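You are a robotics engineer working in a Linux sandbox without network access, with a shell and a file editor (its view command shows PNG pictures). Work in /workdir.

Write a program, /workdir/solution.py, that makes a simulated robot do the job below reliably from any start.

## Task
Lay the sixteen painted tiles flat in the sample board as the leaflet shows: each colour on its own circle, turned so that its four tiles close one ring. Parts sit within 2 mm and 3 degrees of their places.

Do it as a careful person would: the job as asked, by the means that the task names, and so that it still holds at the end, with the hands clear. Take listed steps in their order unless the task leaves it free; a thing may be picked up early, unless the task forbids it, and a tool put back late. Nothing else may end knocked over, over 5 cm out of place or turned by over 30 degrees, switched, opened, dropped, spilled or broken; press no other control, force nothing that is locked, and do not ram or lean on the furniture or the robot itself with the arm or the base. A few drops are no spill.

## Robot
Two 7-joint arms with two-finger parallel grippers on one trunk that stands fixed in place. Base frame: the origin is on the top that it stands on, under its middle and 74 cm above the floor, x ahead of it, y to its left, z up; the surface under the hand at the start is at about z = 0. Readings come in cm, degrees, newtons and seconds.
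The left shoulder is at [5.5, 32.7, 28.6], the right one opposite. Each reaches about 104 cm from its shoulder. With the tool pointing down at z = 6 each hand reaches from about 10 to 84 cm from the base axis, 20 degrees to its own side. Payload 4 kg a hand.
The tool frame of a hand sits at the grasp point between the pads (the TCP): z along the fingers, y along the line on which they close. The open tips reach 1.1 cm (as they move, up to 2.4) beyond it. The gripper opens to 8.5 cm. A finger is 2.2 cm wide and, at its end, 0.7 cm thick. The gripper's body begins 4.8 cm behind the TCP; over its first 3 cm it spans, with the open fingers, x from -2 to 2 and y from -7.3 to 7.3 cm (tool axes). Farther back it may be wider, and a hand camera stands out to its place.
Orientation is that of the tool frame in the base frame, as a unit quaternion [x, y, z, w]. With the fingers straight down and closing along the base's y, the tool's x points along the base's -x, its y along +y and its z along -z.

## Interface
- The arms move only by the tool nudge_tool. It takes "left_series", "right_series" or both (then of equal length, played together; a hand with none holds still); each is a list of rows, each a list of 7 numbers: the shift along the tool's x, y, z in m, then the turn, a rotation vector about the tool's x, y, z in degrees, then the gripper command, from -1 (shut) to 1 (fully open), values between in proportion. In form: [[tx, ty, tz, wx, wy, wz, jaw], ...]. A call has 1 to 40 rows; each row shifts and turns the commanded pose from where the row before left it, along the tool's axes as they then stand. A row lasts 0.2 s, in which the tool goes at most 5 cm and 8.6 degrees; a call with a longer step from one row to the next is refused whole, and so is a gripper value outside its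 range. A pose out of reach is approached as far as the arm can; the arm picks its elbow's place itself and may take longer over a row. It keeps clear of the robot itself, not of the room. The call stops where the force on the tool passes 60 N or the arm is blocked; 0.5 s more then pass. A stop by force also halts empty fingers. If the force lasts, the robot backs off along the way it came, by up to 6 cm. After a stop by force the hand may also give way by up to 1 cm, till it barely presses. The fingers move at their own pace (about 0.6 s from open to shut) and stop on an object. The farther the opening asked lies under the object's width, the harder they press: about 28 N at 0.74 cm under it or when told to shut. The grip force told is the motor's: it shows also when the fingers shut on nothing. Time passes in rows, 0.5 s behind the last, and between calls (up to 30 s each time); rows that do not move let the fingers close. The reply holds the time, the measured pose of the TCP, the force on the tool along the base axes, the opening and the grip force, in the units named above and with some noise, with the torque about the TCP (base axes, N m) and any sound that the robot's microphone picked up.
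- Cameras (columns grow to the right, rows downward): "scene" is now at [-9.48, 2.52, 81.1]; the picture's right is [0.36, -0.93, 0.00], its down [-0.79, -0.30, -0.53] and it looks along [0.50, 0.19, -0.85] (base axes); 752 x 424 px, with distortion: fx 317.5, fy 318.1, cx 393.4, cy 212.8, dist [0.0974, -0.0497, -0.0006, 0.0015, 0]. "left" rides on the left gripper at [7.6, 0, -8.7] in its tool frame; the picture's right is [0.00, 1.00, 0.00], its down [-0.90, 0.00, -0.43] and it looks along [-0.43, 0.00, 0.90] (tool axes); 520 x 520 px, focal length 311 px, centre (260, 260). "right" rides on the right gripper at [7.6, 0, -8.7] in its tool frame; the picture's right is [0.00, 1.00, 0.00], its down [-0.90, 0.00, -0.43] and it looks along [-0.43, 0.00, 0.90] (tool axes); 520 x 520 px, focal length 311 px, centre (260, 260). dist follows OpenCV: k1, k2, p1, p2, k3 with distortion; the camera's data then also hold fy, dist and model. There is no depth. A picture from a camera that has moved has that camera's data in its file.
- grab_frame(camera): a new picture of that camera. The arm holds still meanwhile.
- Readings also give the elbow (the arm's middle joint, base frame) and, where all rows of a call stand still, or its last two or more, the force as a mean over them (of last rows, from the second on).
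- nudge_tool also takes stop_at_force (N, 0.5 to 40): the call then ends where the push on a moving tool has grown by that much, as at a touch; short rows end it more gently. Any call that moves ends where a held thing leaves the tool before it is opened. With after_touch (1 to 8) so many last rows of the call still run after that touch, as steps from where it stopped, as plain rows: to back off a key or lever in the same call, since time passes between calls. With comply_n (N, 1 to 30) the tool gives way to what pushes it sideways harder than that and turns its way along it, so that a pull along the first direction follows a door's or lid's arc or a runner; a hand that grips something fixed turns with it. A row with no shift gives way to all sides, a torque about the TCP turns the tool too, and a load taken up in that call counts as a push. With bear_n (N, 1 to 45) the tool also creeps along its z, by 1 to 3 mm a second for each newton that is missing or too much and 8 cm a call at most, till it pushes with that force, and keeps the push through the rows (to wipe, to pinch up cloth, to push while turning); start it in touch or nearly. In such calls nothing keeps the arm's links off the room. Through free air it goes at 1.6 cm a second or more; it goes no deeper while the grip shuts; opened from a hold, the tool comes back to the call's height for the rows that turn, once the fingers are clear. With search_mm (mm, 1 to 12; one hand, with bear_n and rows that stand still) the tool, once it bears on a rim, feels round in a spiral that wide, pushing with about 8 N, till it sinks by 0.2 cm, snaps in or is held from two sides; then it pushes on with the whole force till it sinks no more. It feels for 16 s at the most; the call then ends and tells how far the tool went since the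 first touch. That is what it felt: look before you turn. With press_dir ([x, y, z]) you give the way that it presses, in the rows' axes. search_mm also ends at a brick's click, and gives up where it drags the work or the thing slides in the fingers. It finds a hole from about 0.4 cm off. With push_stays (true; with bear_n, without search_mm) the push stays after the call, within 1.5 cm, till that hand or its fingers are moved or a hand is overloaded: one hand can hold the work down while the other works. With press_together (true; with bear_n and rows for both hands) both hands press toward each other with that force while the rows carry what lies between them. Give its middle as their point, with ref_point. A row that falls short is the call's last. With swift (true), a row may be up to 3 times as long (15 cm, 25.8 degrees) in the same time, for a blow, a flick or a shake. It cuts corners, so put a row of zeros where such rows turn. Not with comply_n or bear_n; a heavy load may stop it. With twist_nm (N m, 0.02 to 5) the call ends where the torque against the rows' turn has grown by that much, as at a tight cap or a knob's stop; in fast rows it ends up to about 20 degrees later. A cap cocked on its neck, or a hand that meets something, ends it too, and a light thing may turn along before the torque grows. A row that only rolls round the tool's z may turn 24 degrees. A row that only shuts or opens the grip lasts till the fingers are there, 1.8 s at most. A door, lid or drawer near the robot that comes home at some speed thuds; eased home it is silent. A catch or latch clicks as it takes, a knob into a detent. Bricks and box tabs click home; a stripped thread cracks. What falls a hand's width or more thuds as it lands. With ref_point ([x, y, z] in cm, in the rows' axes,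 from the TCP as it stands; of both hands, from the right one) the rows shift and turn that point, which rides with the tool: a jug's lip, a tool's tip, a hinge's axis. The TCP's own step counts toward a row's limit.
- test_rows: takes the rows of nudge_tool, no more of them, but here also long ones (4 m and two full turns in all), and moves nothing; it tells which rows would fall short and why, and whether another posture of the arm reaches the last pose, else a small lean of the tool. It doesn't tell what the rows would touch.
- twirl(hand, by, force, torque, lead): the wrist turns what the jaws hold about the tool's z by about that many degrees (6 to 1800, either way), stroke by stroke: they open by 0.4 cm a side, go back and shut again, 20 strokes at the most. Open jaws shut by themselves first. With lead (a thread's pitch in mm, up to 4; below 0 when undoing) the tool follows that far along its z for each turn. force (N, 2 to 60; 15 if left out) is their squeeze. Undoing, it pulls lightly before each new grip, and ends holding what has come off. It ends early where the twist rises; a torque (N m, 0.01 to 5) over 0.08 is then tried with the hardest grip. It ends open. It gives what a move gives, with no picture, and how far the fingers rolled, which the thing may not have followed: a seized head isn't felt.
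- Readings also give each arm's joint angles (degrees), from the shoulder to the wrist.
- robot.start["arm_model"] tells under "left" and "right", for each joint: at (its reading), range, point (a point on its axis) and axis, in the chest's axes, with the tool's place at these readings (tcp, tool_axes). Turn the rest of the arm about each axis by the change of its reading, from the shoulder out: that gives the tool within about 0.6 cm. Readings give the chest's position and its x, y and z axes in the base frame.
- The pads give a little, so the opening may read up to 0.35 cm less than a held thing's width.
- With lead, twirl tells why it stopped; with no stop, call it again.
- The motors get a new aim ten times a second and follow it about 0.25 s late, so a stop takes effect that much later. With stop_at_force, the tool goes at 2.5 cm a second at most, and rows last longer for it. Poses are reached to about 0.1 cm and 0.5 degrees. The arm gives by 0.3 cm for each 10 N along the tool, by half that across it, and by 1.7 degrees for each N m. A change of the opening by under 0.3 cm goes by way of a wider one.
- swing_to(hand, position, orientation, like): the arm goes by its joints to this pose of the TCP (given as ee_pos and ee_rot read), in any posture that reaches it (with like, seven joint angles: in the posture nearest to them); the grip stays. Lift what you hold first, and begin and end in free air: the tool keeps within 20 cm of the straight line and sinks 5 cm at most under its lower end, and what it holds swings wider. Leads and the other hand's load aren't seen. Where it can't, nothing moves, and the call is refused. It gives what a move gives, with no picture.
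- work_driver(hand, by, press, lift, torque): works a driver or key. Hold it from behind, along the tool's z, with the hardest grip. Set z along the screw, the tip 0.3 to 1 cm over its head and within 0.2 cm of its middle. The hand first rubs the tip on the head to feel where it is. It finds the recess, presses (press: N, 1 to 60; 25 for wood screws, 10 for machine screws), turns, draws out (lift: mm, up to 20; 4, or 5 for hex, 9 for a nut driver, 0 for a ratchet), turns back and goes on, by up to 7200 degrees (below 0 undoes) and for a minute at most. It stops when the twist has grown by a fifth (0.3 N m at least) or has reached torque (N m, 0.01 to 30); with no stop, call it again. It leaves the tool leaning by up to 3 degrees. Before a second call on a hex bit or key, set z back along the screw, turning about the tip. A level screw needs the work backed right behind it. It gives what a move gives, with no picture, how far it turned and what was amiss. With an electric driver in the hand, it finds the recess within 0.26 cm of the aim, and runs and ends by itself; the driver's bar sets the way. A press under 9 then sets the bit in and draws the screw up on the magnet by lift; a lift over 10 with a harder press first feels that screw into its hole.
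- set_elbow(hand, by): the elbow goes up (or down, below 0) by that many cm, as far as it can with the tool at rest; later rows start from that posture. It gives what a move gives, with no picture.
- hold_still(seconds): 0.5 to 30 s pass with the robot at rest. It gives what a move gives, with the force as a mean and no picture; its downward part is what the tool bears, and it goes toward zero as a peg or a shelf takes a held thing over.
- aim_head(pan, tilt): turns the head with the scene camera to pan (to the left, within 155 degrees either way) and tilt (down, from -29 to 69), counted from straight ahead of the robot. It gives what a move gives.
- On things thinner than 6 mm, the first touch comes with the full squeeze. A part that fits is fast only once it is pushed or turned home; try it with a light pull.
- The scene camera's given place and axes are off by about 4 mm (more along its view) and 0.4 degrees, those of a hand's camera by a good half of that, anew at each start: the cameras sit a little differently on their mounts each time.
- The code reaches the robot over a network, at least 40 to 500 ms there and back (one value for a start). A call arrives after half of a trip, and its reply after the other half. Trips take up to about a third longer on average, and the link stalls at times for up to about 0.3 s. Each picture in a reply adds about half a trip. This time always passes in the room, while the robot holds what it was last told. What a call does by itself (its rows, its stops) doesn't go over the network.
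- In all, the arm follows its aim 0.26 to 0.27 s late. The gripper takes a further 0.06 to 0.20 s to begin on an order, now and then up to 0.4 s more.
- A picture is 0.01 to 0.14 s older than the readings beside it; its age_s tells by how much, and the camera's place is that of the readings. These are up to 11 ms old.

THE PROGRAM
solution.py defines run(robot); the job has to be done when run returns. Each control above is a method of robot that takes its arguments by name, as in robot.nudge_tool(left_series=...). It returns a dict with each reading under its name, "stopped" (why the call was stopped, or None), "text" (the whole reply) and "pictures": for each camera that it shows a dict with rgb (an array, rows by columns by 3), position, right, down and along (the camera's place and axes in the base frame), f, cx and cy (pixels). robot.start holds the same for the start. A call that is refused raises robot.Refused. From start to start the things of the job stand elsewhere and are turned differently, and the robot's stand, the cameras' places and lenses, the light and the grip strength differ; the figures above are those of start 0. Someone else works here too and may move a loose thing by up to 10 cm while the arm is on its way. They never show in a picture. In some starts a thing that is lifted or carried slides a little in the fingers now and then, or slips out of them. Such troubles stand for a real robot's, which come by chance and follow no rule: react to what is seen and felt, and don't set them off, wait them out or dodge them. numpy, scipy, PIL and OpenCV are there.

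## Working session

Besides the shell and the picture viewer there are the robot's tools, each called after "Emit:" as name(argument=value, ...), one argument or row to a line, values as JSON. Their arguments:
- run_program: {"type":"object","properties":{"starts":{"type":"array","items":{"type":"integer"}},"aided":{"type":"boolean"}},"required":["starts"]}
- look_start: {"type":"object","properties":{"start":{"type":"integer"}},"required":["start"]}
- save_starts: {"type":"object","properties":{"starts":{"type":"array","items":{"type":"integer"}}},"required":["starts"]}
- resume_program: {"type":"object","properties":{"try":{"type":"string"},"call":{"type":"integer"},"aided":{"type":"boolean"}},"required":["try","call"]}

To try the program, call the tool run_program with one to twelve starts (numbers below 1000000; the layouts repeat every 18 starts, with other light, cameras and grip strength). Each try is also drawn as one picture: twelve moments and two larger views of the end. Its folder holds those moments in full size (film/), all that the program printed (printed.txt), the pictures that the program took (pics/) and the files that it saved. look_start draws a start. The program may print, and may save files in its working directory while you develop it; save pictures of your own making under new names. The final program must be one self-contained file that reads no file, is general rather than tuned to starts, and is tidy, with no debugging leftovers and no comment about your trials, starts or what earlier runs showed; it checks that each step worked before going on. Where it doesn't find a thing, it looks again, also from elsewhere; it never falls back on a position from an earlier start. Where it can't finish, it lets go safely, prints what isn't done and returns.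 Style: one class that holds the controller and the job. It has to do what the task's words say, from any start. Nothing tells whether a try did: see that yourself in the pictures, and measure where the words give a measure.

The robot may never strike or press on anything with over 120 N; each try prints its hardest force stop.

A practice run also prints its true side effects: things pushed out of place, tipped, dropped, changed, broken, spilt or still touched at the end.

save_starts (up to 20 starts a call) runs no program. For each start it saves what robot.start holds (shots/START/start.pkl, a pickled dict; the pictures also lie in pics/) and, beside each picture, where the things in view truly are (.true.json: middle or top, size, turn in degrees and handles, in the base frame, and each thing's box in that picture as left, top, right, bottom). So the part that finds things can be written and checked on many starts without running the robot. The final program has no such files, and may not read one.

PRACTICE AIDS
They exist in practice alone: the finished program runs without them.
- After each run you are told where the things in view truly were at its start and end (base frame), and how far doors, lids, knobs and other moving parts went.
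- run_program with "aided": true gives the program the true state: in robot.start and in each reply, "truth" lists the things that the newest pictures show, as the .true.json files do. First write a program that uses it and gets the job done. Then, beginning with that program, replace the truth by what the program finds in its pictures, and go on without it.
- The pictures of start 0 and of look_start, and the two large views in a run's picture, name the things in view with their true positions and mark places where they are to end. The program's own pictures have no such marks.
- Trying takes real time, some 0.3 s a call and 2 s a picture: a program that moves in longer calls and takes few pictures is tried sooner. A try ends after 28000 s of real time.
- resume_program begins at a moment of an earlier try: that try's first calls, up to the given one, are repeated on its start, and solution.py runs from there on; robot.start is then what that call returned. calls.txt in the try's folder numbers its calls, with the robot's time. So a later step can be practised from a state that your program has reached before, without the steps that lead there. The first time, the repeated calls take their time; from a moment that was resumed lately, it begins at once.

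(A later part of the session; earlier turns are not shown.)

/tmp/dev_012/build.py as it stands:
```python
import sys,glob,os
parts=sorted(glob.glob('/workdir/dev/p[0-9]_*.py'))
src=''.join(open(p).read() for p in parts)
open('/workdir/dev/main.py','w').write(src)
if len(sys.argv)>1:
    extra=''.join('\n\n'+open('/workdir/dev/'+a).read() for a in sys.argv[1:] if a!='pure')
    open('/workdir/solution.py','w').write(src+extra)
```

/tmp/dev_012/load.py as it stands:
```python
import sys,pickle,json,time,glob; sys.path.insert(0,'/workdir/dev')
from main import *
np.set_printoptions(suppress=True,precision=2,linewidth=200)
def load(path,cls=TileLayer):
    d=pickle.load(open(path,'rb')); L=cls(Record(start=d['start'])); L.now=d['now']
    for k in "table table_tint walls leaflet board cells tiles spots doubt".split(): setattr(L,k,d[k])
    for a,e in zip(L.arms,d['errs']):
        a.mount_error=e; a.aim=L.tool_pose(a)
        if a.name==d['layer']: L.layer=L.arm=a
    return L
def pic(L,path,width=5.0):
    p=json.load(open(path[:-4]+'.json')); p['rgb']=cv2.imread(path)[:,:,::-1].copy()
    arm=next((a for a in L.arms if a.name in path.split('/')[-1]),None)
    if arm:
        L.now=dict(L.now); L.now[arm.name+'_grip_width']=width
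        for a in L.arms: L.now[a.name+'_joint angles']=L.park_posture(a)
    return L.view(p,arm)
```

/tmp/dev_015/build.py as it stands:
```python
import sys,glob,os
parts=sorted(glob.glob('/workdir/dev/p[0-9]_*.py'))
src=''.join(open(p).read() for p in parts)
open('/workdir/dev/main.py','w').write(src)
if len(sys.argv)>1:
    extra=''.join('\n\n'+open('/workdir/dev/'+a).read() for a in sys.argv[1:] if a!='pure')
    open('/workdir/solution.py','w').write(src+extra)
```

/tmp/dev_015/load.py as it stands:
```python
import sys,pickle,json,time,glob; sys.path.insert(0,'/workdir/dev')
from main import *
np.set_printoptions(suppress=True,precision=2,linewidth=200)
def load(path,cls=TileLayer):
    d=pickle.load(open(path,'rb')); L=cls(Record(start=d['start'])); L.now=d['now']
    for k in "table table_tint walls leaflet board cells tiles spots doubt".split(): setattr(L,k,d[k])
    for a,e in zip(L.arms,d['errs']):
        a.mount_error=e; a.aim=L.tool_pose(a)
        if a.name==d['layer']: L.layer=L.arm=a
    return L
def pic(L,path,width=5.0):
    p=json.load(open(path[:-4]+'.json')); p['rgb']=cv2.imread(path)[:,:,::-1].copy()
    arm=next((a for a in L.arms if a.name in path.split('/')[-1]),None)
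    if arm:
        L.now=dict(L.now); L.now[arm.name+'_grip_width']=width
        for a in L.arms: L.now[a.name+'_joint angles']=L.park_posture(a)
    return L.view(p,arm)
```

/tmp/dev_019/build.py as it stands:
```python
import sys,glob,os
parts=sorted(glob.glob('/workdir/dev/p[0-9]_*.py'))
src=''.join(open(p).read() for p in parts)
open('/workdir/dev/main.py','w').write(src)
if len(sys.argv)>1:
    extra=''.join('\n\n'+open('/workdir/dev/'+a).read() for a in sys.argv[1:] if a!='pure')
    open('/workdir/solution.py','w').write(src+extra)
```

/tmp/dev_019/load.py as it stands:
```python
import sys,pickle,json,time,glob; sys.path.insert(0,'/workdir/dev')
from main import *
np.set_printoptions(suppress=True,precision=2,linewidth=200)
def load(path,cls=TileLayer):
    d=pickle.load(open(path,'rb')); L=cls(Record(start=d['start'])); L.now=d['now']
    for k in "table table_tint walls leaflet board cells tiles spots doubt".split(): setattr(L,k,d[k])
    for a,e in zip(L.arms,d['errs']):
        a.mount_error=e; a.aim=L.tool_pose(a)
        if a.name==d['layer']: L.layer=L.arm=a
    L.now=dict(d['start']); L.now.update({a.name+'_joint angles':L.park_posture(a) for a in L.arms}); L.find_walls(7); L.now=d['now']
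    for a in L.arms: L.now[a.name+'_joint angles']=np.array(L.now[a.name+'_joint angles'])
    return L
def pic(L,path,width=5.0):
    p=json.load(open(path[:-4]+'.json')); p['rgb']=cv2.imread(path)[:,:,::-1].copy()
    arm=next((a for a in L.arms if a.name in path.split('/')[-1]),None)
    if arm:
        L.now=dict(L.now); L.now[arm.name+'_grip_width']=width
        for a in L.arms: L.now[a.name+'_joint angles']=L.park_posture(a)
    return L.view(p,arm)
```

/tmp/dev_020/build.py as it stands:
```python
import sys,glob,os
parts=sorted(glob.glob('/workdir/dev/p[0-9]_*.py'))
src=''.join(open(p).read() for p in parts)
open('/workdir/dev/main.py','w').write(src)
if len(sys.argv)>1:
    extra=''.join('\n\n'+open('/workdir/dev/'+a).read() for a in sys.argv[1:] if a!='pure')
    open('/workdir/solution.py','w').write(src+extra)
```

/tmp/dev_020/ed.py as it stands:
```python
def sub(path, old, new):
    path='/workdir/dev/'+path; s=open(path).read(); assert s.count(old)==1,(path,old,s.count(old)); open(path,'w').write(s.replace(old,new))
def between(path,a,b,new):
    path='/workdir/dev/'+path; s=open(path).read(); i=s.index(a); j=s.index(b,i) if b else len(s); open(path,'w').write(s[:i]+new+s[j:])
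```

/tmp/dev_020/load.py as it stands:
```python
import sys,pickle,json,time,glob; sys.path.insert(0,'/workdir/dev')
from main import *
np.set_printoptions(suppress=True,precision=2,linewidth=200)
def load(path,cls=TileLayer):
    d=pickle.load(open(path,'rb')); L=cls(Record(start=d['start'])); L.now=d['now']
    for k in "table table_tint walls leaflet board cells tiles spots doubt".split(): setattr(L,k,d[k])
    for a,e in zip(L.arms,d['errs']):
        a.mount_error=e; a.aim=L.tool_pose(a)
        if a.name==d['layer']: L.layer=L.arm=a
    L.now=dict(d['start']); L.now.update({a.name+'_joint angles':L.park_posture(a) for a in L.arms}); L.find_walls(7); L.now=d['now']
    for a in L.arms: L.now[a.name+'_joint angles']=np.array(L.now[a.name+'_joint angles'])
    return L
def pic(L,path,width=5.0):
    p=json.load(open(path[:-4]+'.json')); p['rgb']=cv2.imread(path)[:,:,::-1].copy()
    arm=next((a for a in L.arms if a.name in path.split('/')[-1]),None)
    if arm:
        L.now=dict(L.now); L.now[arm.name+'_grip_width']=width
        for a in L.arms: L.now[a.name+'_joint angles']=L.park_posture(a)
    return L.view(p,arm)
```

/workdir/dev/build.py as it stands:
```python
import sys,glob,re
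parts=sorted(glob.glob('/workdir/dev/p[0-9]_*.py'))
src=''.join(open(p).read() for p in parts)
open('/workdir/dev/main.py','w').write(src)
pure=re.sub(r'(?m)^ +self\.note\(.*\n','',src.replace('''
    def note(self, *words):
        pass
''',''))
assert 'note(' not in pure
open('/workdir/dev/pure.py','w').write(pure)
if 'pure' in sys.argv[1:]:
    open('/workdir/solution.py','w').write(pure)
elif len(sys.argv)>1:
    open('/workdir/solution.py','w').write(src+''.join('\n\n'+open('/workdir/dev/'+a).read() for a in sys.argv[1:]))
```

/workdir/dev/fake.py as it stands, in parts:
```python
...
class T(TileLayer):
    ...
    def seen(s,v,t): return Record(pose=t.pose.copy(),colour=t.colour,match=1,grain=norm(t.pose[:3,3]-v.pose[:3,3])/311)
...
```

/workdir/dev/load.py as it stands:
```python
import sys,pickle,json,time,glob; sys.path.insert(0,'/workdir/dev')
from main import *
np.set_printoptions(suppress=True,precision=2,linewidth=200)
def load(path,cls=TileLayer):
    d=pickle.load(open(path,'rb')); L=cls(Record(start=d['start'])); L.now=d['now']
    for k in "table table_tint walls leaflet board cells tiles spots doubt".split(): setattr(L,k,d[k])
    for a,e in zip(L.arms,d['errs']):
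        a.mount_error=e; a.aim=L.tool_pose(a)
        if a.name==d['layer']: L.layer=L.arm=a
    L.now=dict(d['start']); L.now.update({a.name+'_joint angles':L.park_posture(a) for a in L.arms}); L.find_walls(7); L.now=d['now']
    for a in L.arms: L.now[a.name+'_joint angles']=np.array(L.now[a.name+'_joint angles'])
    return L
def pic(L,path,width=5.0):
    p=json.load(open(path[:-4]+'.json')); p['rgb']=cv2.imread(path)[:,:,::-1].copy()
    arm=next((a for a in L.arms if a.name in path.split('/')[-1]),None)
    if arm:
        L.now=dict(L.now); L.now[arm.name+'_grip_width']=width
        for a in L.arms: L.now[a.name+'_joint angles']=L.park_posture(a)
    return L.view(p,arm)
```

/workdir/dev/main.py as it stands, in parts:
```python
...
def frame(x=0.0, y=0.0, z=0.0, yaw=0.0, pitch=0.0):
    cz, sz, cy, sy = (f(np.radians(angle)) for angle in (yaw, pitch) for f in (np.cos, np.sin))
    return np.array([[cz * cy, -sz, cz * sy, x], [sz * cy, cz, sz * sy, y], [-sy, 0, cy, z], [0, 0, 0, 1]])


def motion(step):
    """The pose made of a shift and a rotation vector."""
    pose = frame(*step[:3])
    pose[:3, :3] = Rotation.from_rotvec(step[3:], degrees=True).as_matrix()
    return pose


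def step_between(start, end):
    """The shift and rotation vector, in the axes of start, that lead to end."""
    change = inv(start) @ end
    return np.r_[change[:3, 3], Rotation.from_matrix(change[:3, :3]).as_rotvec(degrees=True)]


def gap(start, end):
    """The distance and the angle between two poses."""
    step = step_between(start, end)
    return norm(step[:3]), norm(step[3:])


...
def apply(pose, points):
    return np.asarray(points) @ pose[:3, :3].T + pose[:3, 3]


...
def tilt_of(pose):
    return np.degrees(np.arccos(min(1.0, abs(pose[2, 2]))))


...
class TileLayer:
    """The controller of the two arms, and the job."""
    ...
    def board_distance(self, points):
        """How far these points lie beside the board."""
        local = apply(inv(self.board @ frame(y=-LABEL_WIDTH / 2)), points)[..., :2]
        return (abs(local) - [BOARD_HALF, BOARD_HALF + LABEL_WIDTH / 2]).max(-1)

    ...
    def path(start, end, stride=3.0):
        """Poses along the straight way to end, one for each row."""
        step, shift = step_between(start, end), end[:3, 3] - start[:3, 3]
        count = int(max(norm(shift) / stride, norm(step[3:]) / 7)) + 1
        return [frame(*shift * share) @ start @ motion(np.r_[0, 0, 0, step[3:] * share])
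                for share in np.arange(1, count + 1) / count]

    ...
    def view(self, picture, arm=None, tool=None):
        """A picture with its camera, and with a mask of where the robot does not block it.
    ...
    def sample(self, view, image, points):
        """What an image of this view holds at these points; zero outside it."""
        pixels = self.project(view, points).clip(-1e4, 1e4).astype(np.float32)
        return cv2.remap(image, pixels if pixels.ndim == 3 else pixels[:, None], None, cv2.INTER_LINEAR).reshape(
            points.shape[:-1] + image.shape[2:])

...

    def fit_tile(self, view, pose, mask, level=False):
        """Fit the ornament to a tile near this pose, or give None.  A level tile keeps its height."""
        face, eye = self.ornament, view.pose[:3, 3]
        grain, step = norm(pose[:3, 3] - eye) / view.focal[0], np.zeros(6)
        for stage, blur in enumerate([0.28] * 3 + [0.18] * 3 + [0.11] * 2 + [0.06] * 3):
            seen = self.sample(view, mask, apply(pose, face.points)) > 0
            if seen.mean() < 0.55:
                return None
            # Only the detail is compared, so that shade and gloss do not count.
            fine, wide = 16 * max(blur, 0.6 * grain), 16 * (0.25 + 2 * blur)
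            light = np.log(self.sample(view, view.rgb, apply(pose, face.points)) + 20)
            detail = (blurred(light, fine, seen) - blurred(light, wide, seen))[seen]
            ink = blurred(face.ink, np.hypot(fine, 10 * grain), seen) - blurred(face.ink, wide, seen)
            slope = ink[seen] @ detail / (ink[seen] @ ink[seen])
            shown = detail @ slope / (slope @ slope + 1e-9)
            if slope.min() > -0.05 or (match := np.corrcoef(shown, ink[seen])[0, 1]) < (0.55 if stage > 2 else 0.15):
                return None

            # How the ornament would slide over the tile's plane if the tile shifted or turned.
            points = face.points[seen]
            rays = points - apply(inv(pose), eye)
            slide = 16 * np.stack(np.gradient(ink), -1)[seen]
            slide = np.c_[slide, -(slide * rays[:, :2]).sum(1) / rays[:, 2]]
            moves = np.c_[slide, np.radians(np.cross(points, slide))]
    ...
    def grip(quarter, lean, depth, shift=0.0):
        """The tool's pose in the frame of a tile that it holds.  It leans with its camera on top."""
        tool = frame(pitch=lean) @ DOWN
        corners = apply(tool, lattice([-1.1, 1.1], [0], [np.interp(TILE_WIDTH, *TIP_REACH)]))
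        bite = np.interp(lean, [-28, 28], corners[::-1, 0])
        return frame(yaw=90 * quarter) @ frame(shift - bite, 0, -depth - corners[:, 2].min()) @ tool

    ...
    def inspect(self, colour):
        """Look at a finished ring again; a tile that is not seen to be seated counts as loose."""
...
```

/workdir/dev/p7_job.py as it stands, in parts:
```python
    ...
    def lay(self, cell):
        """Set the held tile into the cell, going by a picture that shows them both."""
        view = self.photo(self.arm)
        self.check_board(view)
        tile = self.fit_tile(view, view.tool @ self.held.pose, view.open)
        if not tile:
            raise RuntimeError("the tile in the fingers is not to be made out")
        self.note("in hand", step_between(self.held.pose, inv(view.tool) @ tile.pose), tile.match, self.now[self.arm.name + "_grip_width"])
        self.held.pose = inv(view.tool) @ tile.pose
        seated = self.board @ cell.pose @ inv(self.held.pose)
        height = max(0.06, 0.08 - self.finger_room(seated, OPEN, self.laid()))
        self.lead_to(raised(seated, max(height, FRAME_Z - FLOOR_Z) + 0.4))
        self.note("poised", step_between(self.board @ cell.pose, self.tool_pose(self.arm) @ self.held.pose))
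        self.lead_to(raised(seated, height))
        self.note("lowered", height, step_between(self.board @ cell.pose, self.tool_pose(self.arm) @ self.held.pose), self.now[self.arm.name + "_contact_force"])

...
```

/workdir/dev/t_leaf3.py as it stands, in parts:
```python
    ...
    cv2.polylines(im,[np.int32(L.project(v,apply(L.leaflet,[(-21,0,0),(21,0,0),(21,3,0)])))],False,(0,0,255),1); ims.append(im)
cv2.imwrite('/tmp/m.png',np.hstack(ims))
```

```bash
cd /workdir/dev; cat > t_glare.py <<'E'
from load import *
import inspect,textwrap,main
st=pickle.load(open('/workdir/shots/1003/start.pkl','rb'))
src=textwrap.dedent(inspect.getsource(TileLayer.fit_tile))
src=src.replace("        if slope.min() > -0.05 or","        print('  ',stage,seen.mean().round(2),slope,np.corrcoef(shown, ink[seen])[0, 1].round(2),step)\n        if slope.min() > -0.05 or")
ns=dict(vars(main)); exec(src,ns); TileLayer.fit_tile=ns['fit_tile']
L=TileLayer(Record(start=st))
v=pic(L,'/workdir/runs/023_start1003/pics/084_left.png'); print(tilt_of(v.tool), v.tool[:3,3])
for q in range(4):
    P=inv(L.grip(q,15,.6)); print('q',q); t=L.fit_tile(v,v.tool@P,v.open)
    if t: print(step_between(P,inv(v.tool)@t.pose),t.match,t.colour)
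    im=L.sample(v,v.rgb,apply(v.tool@P,L.ornament.points)); cv2.imwrite(f'/tmp/q{q}.png',cv2.resize(im[...,::-1],None,fx=4,fy=4))
cv2.imwrite('/tmp/m.png',np.hstack([cv2.imread(f'/tmp/q{q}.png') for q in range(4)]+[cv2.cvtColor(np.uint8(cv2.resize(255-255*L.ornament.ink,None,fx=4,fy=4)),cv2.COLOR_GRAY2BGR)]))
E
python3 t_glare.py
```

```text
15.230396254072515 [ 42.93 -12.45   6.89]
q 0
   0 1.0 [-0.   -0.   -0.04] 0.08 [0. 0. 0. 0. 0. 0.]
q 1
   0 1.0 [ 0.02 -0.01 -0.08] 0.18 [0. 0. 0. 0. 0. 0.]
   1 0.96 [-0.05 -0.06 -0.08] 0.24 [-0.32  0.47  0.    0.    0.    1.61]
   2 0.98 [-0.04 -0.07 -0.12] 0.29 [ 0.06 -0.    0.    0.    0.    3.97]
   3 0.97 [-0.03 -0.05 -0.1 ] 0.27 [-0.01  0.05  0.    0.    0.    2.32]
q 2
   0 1.0 [0.02 0.04 0.01] 0.09 [0. 0. 0. 0. 0. 0.]
q 3
   0 1.0 [-0.03 -0.01 -0.03] 0.08 [0. 0. 0. 0. 0. 0.][ WARN:0@1.823] global loadsave.cpp:1063 imwrite_ Unsupported depth image for selected encoder is fallbacked to CV_8U.
```

View /tmp/m.png

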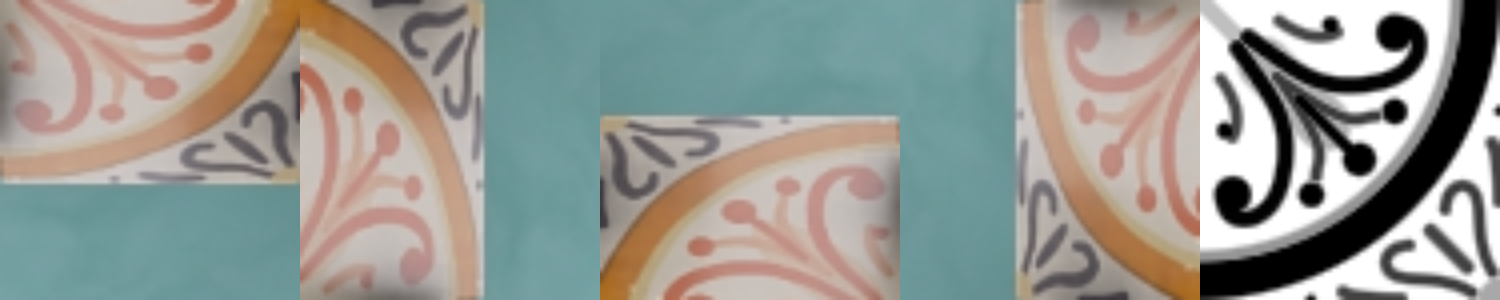

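```bash
cd /workdir/dev; sed -i 's/L.grip(q,15,.6)/L.grip(q,-15,.6)/' t_glare.py; python3 t_glare.py 2>/dev/null
```

```text
15.230396254072515 [ 42.93 -12.45   6.89]
q 0
   0 0.99 [ 0.11 -0.04 -0.22] 0.45 [0. 0. 0. 0. 0. 0.]
   1 0.99 [ 0.1  -0.08 -0.33] 0.5 [-0.4  -0.06  0.    0.    0.    5.61]
   2 0.99 [ 0.11 -0.11 -0.41] 0.61 [ 0.11  0.02  0.    0.    0.   -4.  ]
   3 0.99 [ 0.03 -0.21 -0.41] 0.71 [ 0.03 -0.    0.    0.    0.   -3.39]
   4 0.98 [ 0.04 -0.16 -0.32] 0.56 [-0.2   0.01  0.27 -0.01  2.15  1.52]
   5 0.98 [ 0.02 -0.2  -0.42] 0.68 [-0.1  -0.02 -0.05 -0.02 -0.24  3.1 ]
   6 0.97 [-0.02 -0.22 -0.39] 0.67 [-0.26  0.02  0.11 -0.55  0.62 -1.58]
   7 0.98 [-0.04 -0.26 -0.43] 0.74 [ 0.09  0.02 -0.03  0.46 -0.62 -1.81]
   8 0.99 [-0.09 -0.31 -0.44] 0.8 [ 0.28 -0.   -0.2   0.51 -1.51  0.27]
   9 0.99 [-0.1  -0.32 -0.44] 0.81 [-0.01  0.01  0.   -0.41  0.17  0.21]
   10 0.99 [-0.1  -0.32 -0.45] 0.82 [ 0.03  0.01 -0.02 -0.36 -0.11 -0.1 ]
[-0.39  0.02  0.03 -0.35  0.13 -0.25] 0.8152668468911247 orange
q 1
   0 0.99 [0.1  0.11 0.1 ] 0.26 [0. 0. 0. 0. 0. 0.]
q 2
   0 0.99 [ 0.13  0.02 -0.06] 0.35 [0. 0. 0. 0. 0. 0.]
   1 0.99 [ 0.09 -0.   -0.07] 0.28 [ 0.12 -0.09  0.    0.    0.   -3.7 ]
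   2 0.99 [ 0.08 -0.01 -0.08] 0.27 [0.03 0.02 0.   0.   0.   3.12]
   3 0.98 [ 0.02 -0.05 -0.1 ] 0.17 [ 0.1  -0.07  0.    0.    0.   -1.57]
q 3
   0 0.99 [ 0.13  0.04 -0.03] 0.29 [0. 0. 0. 0. 0. 0.]
```

View /tmp/m.png

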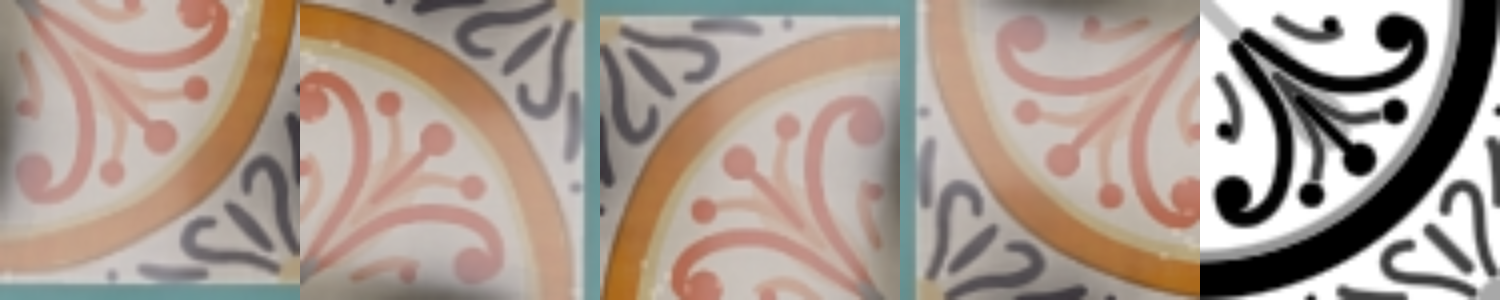

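```bash
cd /workdir/dev; grep -l "made out" ../runs/*/printed.txt; python3 - <<'E'
import sys; sys.path.insert(0,'/workdir/dev')
from ed import sub
sub('p7_job.py','''        tile = self.fit_tile(view, view.tool @ self.held.pose, view.open)
        if not tile:
            raise RuntimeError("the tile in the fingers is not to be made out")
''','''        for slide in (0, 0.4, -0.4, 0.8, -0.8):     # it may have slid between the pads
            if tile := self.fit_tile(view, view.tool @ frame(slide) @ self.held.pose, view.open):
                break
        else:
            raise RuntimeError("the tile in the fingers is not to be made out")
''')
E
python3 build.py; cat > t_slide.py <<'E'
from load import *
rng=np.random.default_rng(1)
def multi(L,v,P):
    for n,slide in enumerate((0,.4,-.4,.8,-.8)):
        if t:=L.fit_tile(v,v.tool@frame(slide)@P,v.open): return n,t
    return 9,None
def trial(L,v,T,out):
    for _ in range(8):
        d=np.r_[rng.uniform(-.9,.9),rng.normal(0,.05),rng.uniform(-.3,.3),0,rng.uniform(-6,6),0]
        P=motion(np.r_[d[:3],0,0,0])@frame(z=2)@frame(pitch=d[4])@frame(z=-2)@inv(v.tool)@T
        n,t=multi(L,v,P); out.append((n,*(gap(t.pose,T) if t else (np.nan,np.nan)),d[0]))
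st=pickle.load(open('/workdir/shots/1003/start.pkl','rb')); L=TileLayer(Record(start=st))
v=pic(L,'/workdir/runs/023_start1003/pics/084_left.png'); T=multi(L,v,inv(L.grip(0,-15,.6)))[1].pose; T=L.fit_tile(v,T,v.open).pose
o=[]; trial(L,v,T,o); trial(L,v,T,o); print(np.array(o))
o=[]
for run in sorted(glob.glob('/workdir/runs/022_*'))[::2]:
    L=load(f'{run}/end.pkl')
    for f in sorted(glob.glob(f'{run}/pics/*_{L.layer.name}.png'))[1:]:
        v=pic(L,f)
        if v.tool[2,3]>7.5 or L.board_distance(v.tool[:3,3])>0: continue
        lean=round(tilt_of(v.tool)/15)*15
        for q,s in product(range(4),{lean,-lean}):
            t=L.fit_tile(v,v.tool@inv(L.grip(q,s,.55)),v.open)
            if t and tilt_of(t.pose)<8: trial(L,v,t.pose,o); break
o=np.array(o); print(len(o),np.bincount(o[:,0].astype(int)),'dist p50,p99,max',np.nanpercentile(o[:,1],[50,99,100]),'ang',np.nanpercentile(o[:,2],[50,99,100]))
print(o[(o[:,1]>.1)|(o[:,2]>2)])
E
OMP_NUM_THREADS=1 timeout 550 python3 t_slide.py
```

```text
../runs/010_start0/printed.txt
../runs/021_start107/printed.txt
../runs/023_start1003/printed.txt
[[ 0.    0.    0.02  0.02]
 [ 9.     nan   nan -0.34]
 [ 2.    0.02  0.12  0.09]
 [ 0.    0.01  0.02 -0.31]
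 [ 1.    0.01  0.04 -0.66]
 [ 0.    0.01  0.07  0.45]
 [ 9.     nan   nan  0.83]
 [ 3.    0.    0.01 -0.61]
 [ 4.    0.    0.03  0.5 ]
 [ 0.    0.    0.02  0.05]
 [ 2.    0.    0.08  0.63]
 [ 9.     nan   nan  0.02]
 [ 4.    0.    0.02  0.58]
 [ 0.    0.    0.03  0.54]
 [ 9.     nan   nan  0.65]
 [ 3.    0.01  0.   -0.89]]
768 [451 135 146  20  15   0   0   0   0   1] dist p50,p99,max [0.   0.01 0.02] ang [0.01 0.16 0.3 ]
[]
```

```bash
cd /workdir/dev; python3 - <<'E'
import sys; sys.path.insert(0,'/workdir/dev')
from ed import sub
sub('p7_job.py','''        for slide in (0, 0.4, -0.4, 0.8, -0.8):     # it may have slid between the pads
''','''        for slide in sorted(np.linspace(-1.2, 1.2, 13), key=abs):     # it may have slid between the pads
''')
sub('t_slide.py','(0,.4,-.4,.8,-.8)','sorted(np.linspace(-1.2, 1.2, 13), key=abs)')
sub('t_slide.py','return 9,None','return 13,None')
sub('t_slide.py',"trial(L,v,T,o); trial(L,v,T,o); print(np.array(o))","[trial(L,v,T,o) for _ in range(8)]; o=np.array(o); print(np.bincount(o[:,0].astype(int)),np.nanmax(o[:,1:3],0))")
sub('t_slide.py',"[::2]:","[1::2]:")
E
python3 build.py; OMP_NUM_THREADS=1 timeout 550 python3 t_slide.py; grep -B12 -A3 "hold_still\|Trouble" ../runs/021_start107/printed.txt
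```

```text
[20 10  6  7  1  3  6  0  6  0  3  2] [0.01 0.39]
744 [456  72  72  49  57  22  11   2   3] dist p50,p99,max [0.   0.01 0.01] ang [0.01 0.15 0.18]
[]
Trouble: the tile in the fingers is not to be made out.
The grey tile is not in the fingers; looking for it.
All sixteen tiles are laid.
16 laid 1393 s real 179 s cpu
```

```bash
cd /workdir; grep -n hold_still runs/021_start107/calls.txt; python3 - <<'E'
import glob,cv2,numpy as np
run='/workdir/runs/021_start107'
calls=[l.split() for l in open(run+'/calls.txt')]
pics=sorted(glob.glob(run+'/pics/*.png'))[3:]
grabs=[i for i,c in enumerate(calls) if c[-1]=='grab_frame']
print(len(pics),len(grabs))
for i,c in enumerate(calls):
    if c[-1]=='hold_still':
        k=max(j for j,g in enumerate(grabs) if g<i); print(c,calls[i-1],pics[k+1] if len(pics)>len(grabs) else pics[k])
E
```

```text
70:70 178.7 s hold_still
361:361 700.9 s hold_still
115 115
['70', '178.7', 's', 'hold_still'] ['69', '176.9', 's', 'grab_frame'] /workdir/runs/021_start107/pics/087_right.png
['361', '700.9', 's', 'hold_still'] ['360', '699.2', 's', 'nudge_tool'] /workdir/runs/021_start107/pics/390_right.png
```

```bash
cd /workdir/dev; cat > t_107.py <<'E'
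from load import *
run='/workdir/runs/021_start107'; L=load(run+'/end.pkl'); v=pic(L,run+'/pics/087_right.png'); lean=round(tilt_of(v.tool)/15)*15; print(lean)
for q,s in product(range(4),{lean,-lean}):
    P=inv(L.grip(q,s,.6))
    for slide in sorted(np.linspace(-1.2, 1.2, 13), key=abs):
        if t:=L.fit_tile(v,v.tool@frame(slide)@P,v.open): print(q,s,slide,step_between(P,inv(v.tool)@t.pose),t.match); break
E
python3 t_107.py; grep -E " #(6[0-9]|7[0-3]) " ../runs/021_start107/log.txt | cut -c1-220
```

```text
0
2 0 0.0 [-0.14 -0.02  0.03 -0.3   0.15  0.53] 0.8401168611049081
168s/294r/43c #61    swing_to right [8.68 8.49 2.42] err [0.01 0.01 0.02 0.   0.   0.32] dq 0.455 dt 2.600 None None 6.200 [ 86.  40.  -0. 112.   0.  28. -27.] room 1.844
168s/294r/43c #61 straddle [-0.300 0.200 -0.100]
170s/296r/43c #62    nudge_tool right [8.68 8.49 2.42] err [ 0.01  0.01  0.01  0.    0.   -0.09] dq 0 dt 1.600 None None 5.000 [ 86.  40.  -0. 112.   1.  28. -27.] room 1.831
172s/298r/43c #63    nudge_tool right [8.68 8.49 6.72] err [-0.01 -0.13 -0.01  0.    0.   -0.09] dq 0 dt 1.400 None None 5.000 [ 86.  34.  -1. 111.   1.  35. -27.] room 3.213
174s/301r/43c #64    swing_to right [21.52 10.27  6.72] err [-0.01 -0.01  0.02 -0.16  0.02  0.04] dq 0.397 dt 2.300 None None 5.000 [ 66.  38.  -7. 102.   6.  40.   0.] room 5.574
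175s/304r/43c #65    swing_to right [27.94 11.16  6.72] err [ 0.02  0.04  0.06  0.15 -0.17  0.31] dq 0.360 dt 1.600 None None 5.000 [58. 42. -9. 95.  9. 44. 13.] room 5.560
177s/308r/43c #66    swing_to right [34.37 12.05  6.72] err [ 0.03  0.04 -0.01 -0.09  0.24  0.28] dq 0.363 dt 1.400 None None 5.000 [ 50.  46. -12.  86.  11.  49.  26.] room 5.480
177s/309r/43c #67 board fit [43.45  3.89] 2.968 137 194 0.113
180s/313r/43c #68    nudge_tool right [34.37 12.05  6.72] err [ 0.02  0.01 -0.01 -0.09  0.24  0.28] dq 0 dt 0.800 None None 5.000 [ 51.  46. -12.  86.  11.  49.  26.] room 5.479
181s/316r/43c #69    swing_to right [27.94 11.16  6.72] err [-0.02 -0.06  0.01  0.01  0.16 -0.42] dq 0.293 dt 1.600 None None 5.000 [ 57.  42. -10.  95.   9.  44.  14.] room 5.522
182s/318r/43c #70    swing_to right [21.52 10.27  6.72] err [-0.02 -0.02  0.03 -0.05  0.25 -0.21] dq 0.371 dt 1.400 None None 5.000 [ 65.  38.  -8. 102.   7.  40.   0.] room 5.551
185s/323r/43c #71    swing_to right [8.68 8.49 6.72] err [ 0.04 -0.04 -0.01  0.06 -0.1  -0.19] dq 0.431 dt 2.300 None None 5.000 [ 85.  34.  -2. 111.   2.  35. -28.] room 3.297
193s/336r/43c #72    nudge_tool right [8.68 8.49 2.22] err [-0.01  0.   -0.15  0.06 -0.1  -0.19] dq 0 dt 8.500 stopped in row 38 (right hand): the force on the tool changed by as much as was asked; the commanded pose now
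195s/337r/43c #73    nudge_tool right [8.67 8.48 2.37] err [ 0.  0.  0. -0.  0. -0.] dq 0 dt 1.400 None None 6.290 [ 85.  40.  -2. 112.   3.  28. -28.] room 1.834
```

View /workdir/runs/021_start107/pics/087_right.png

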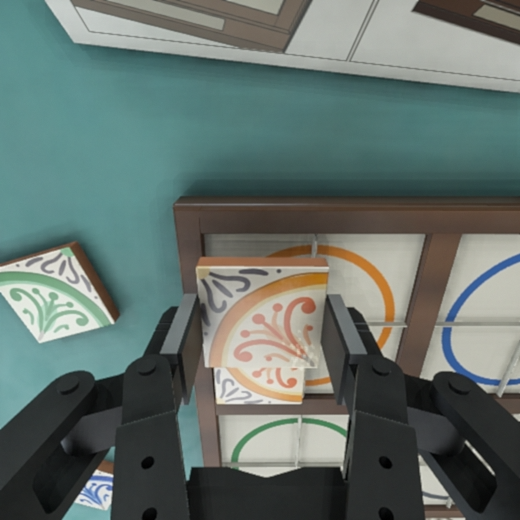

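```bash
cd /workdir; python3 dev/build.py pure; diff /tmp/final_v1.py solution.py; awk 'length>120' solution.py; cp solution.py /tmp/final_v2.py; md5sum solution.py
```

```text
1265,1266c1265,1268
<         tile = self.fit_tile(view, view.tool @ self.held.pose, view.open)
<         if not tile:
---
>         for slide in sorted(np.linspace(-1.2, 1.2, 13), key=abs):     # it may have slid between the pads
>             if tile := self.fit_tile(view, view.tool @ frame(slide) @ self.held.pose, view.open):
>                 break
>         else:
1b7a53a7a8dcb47307c5ca39385b7cfd  solution.py
```

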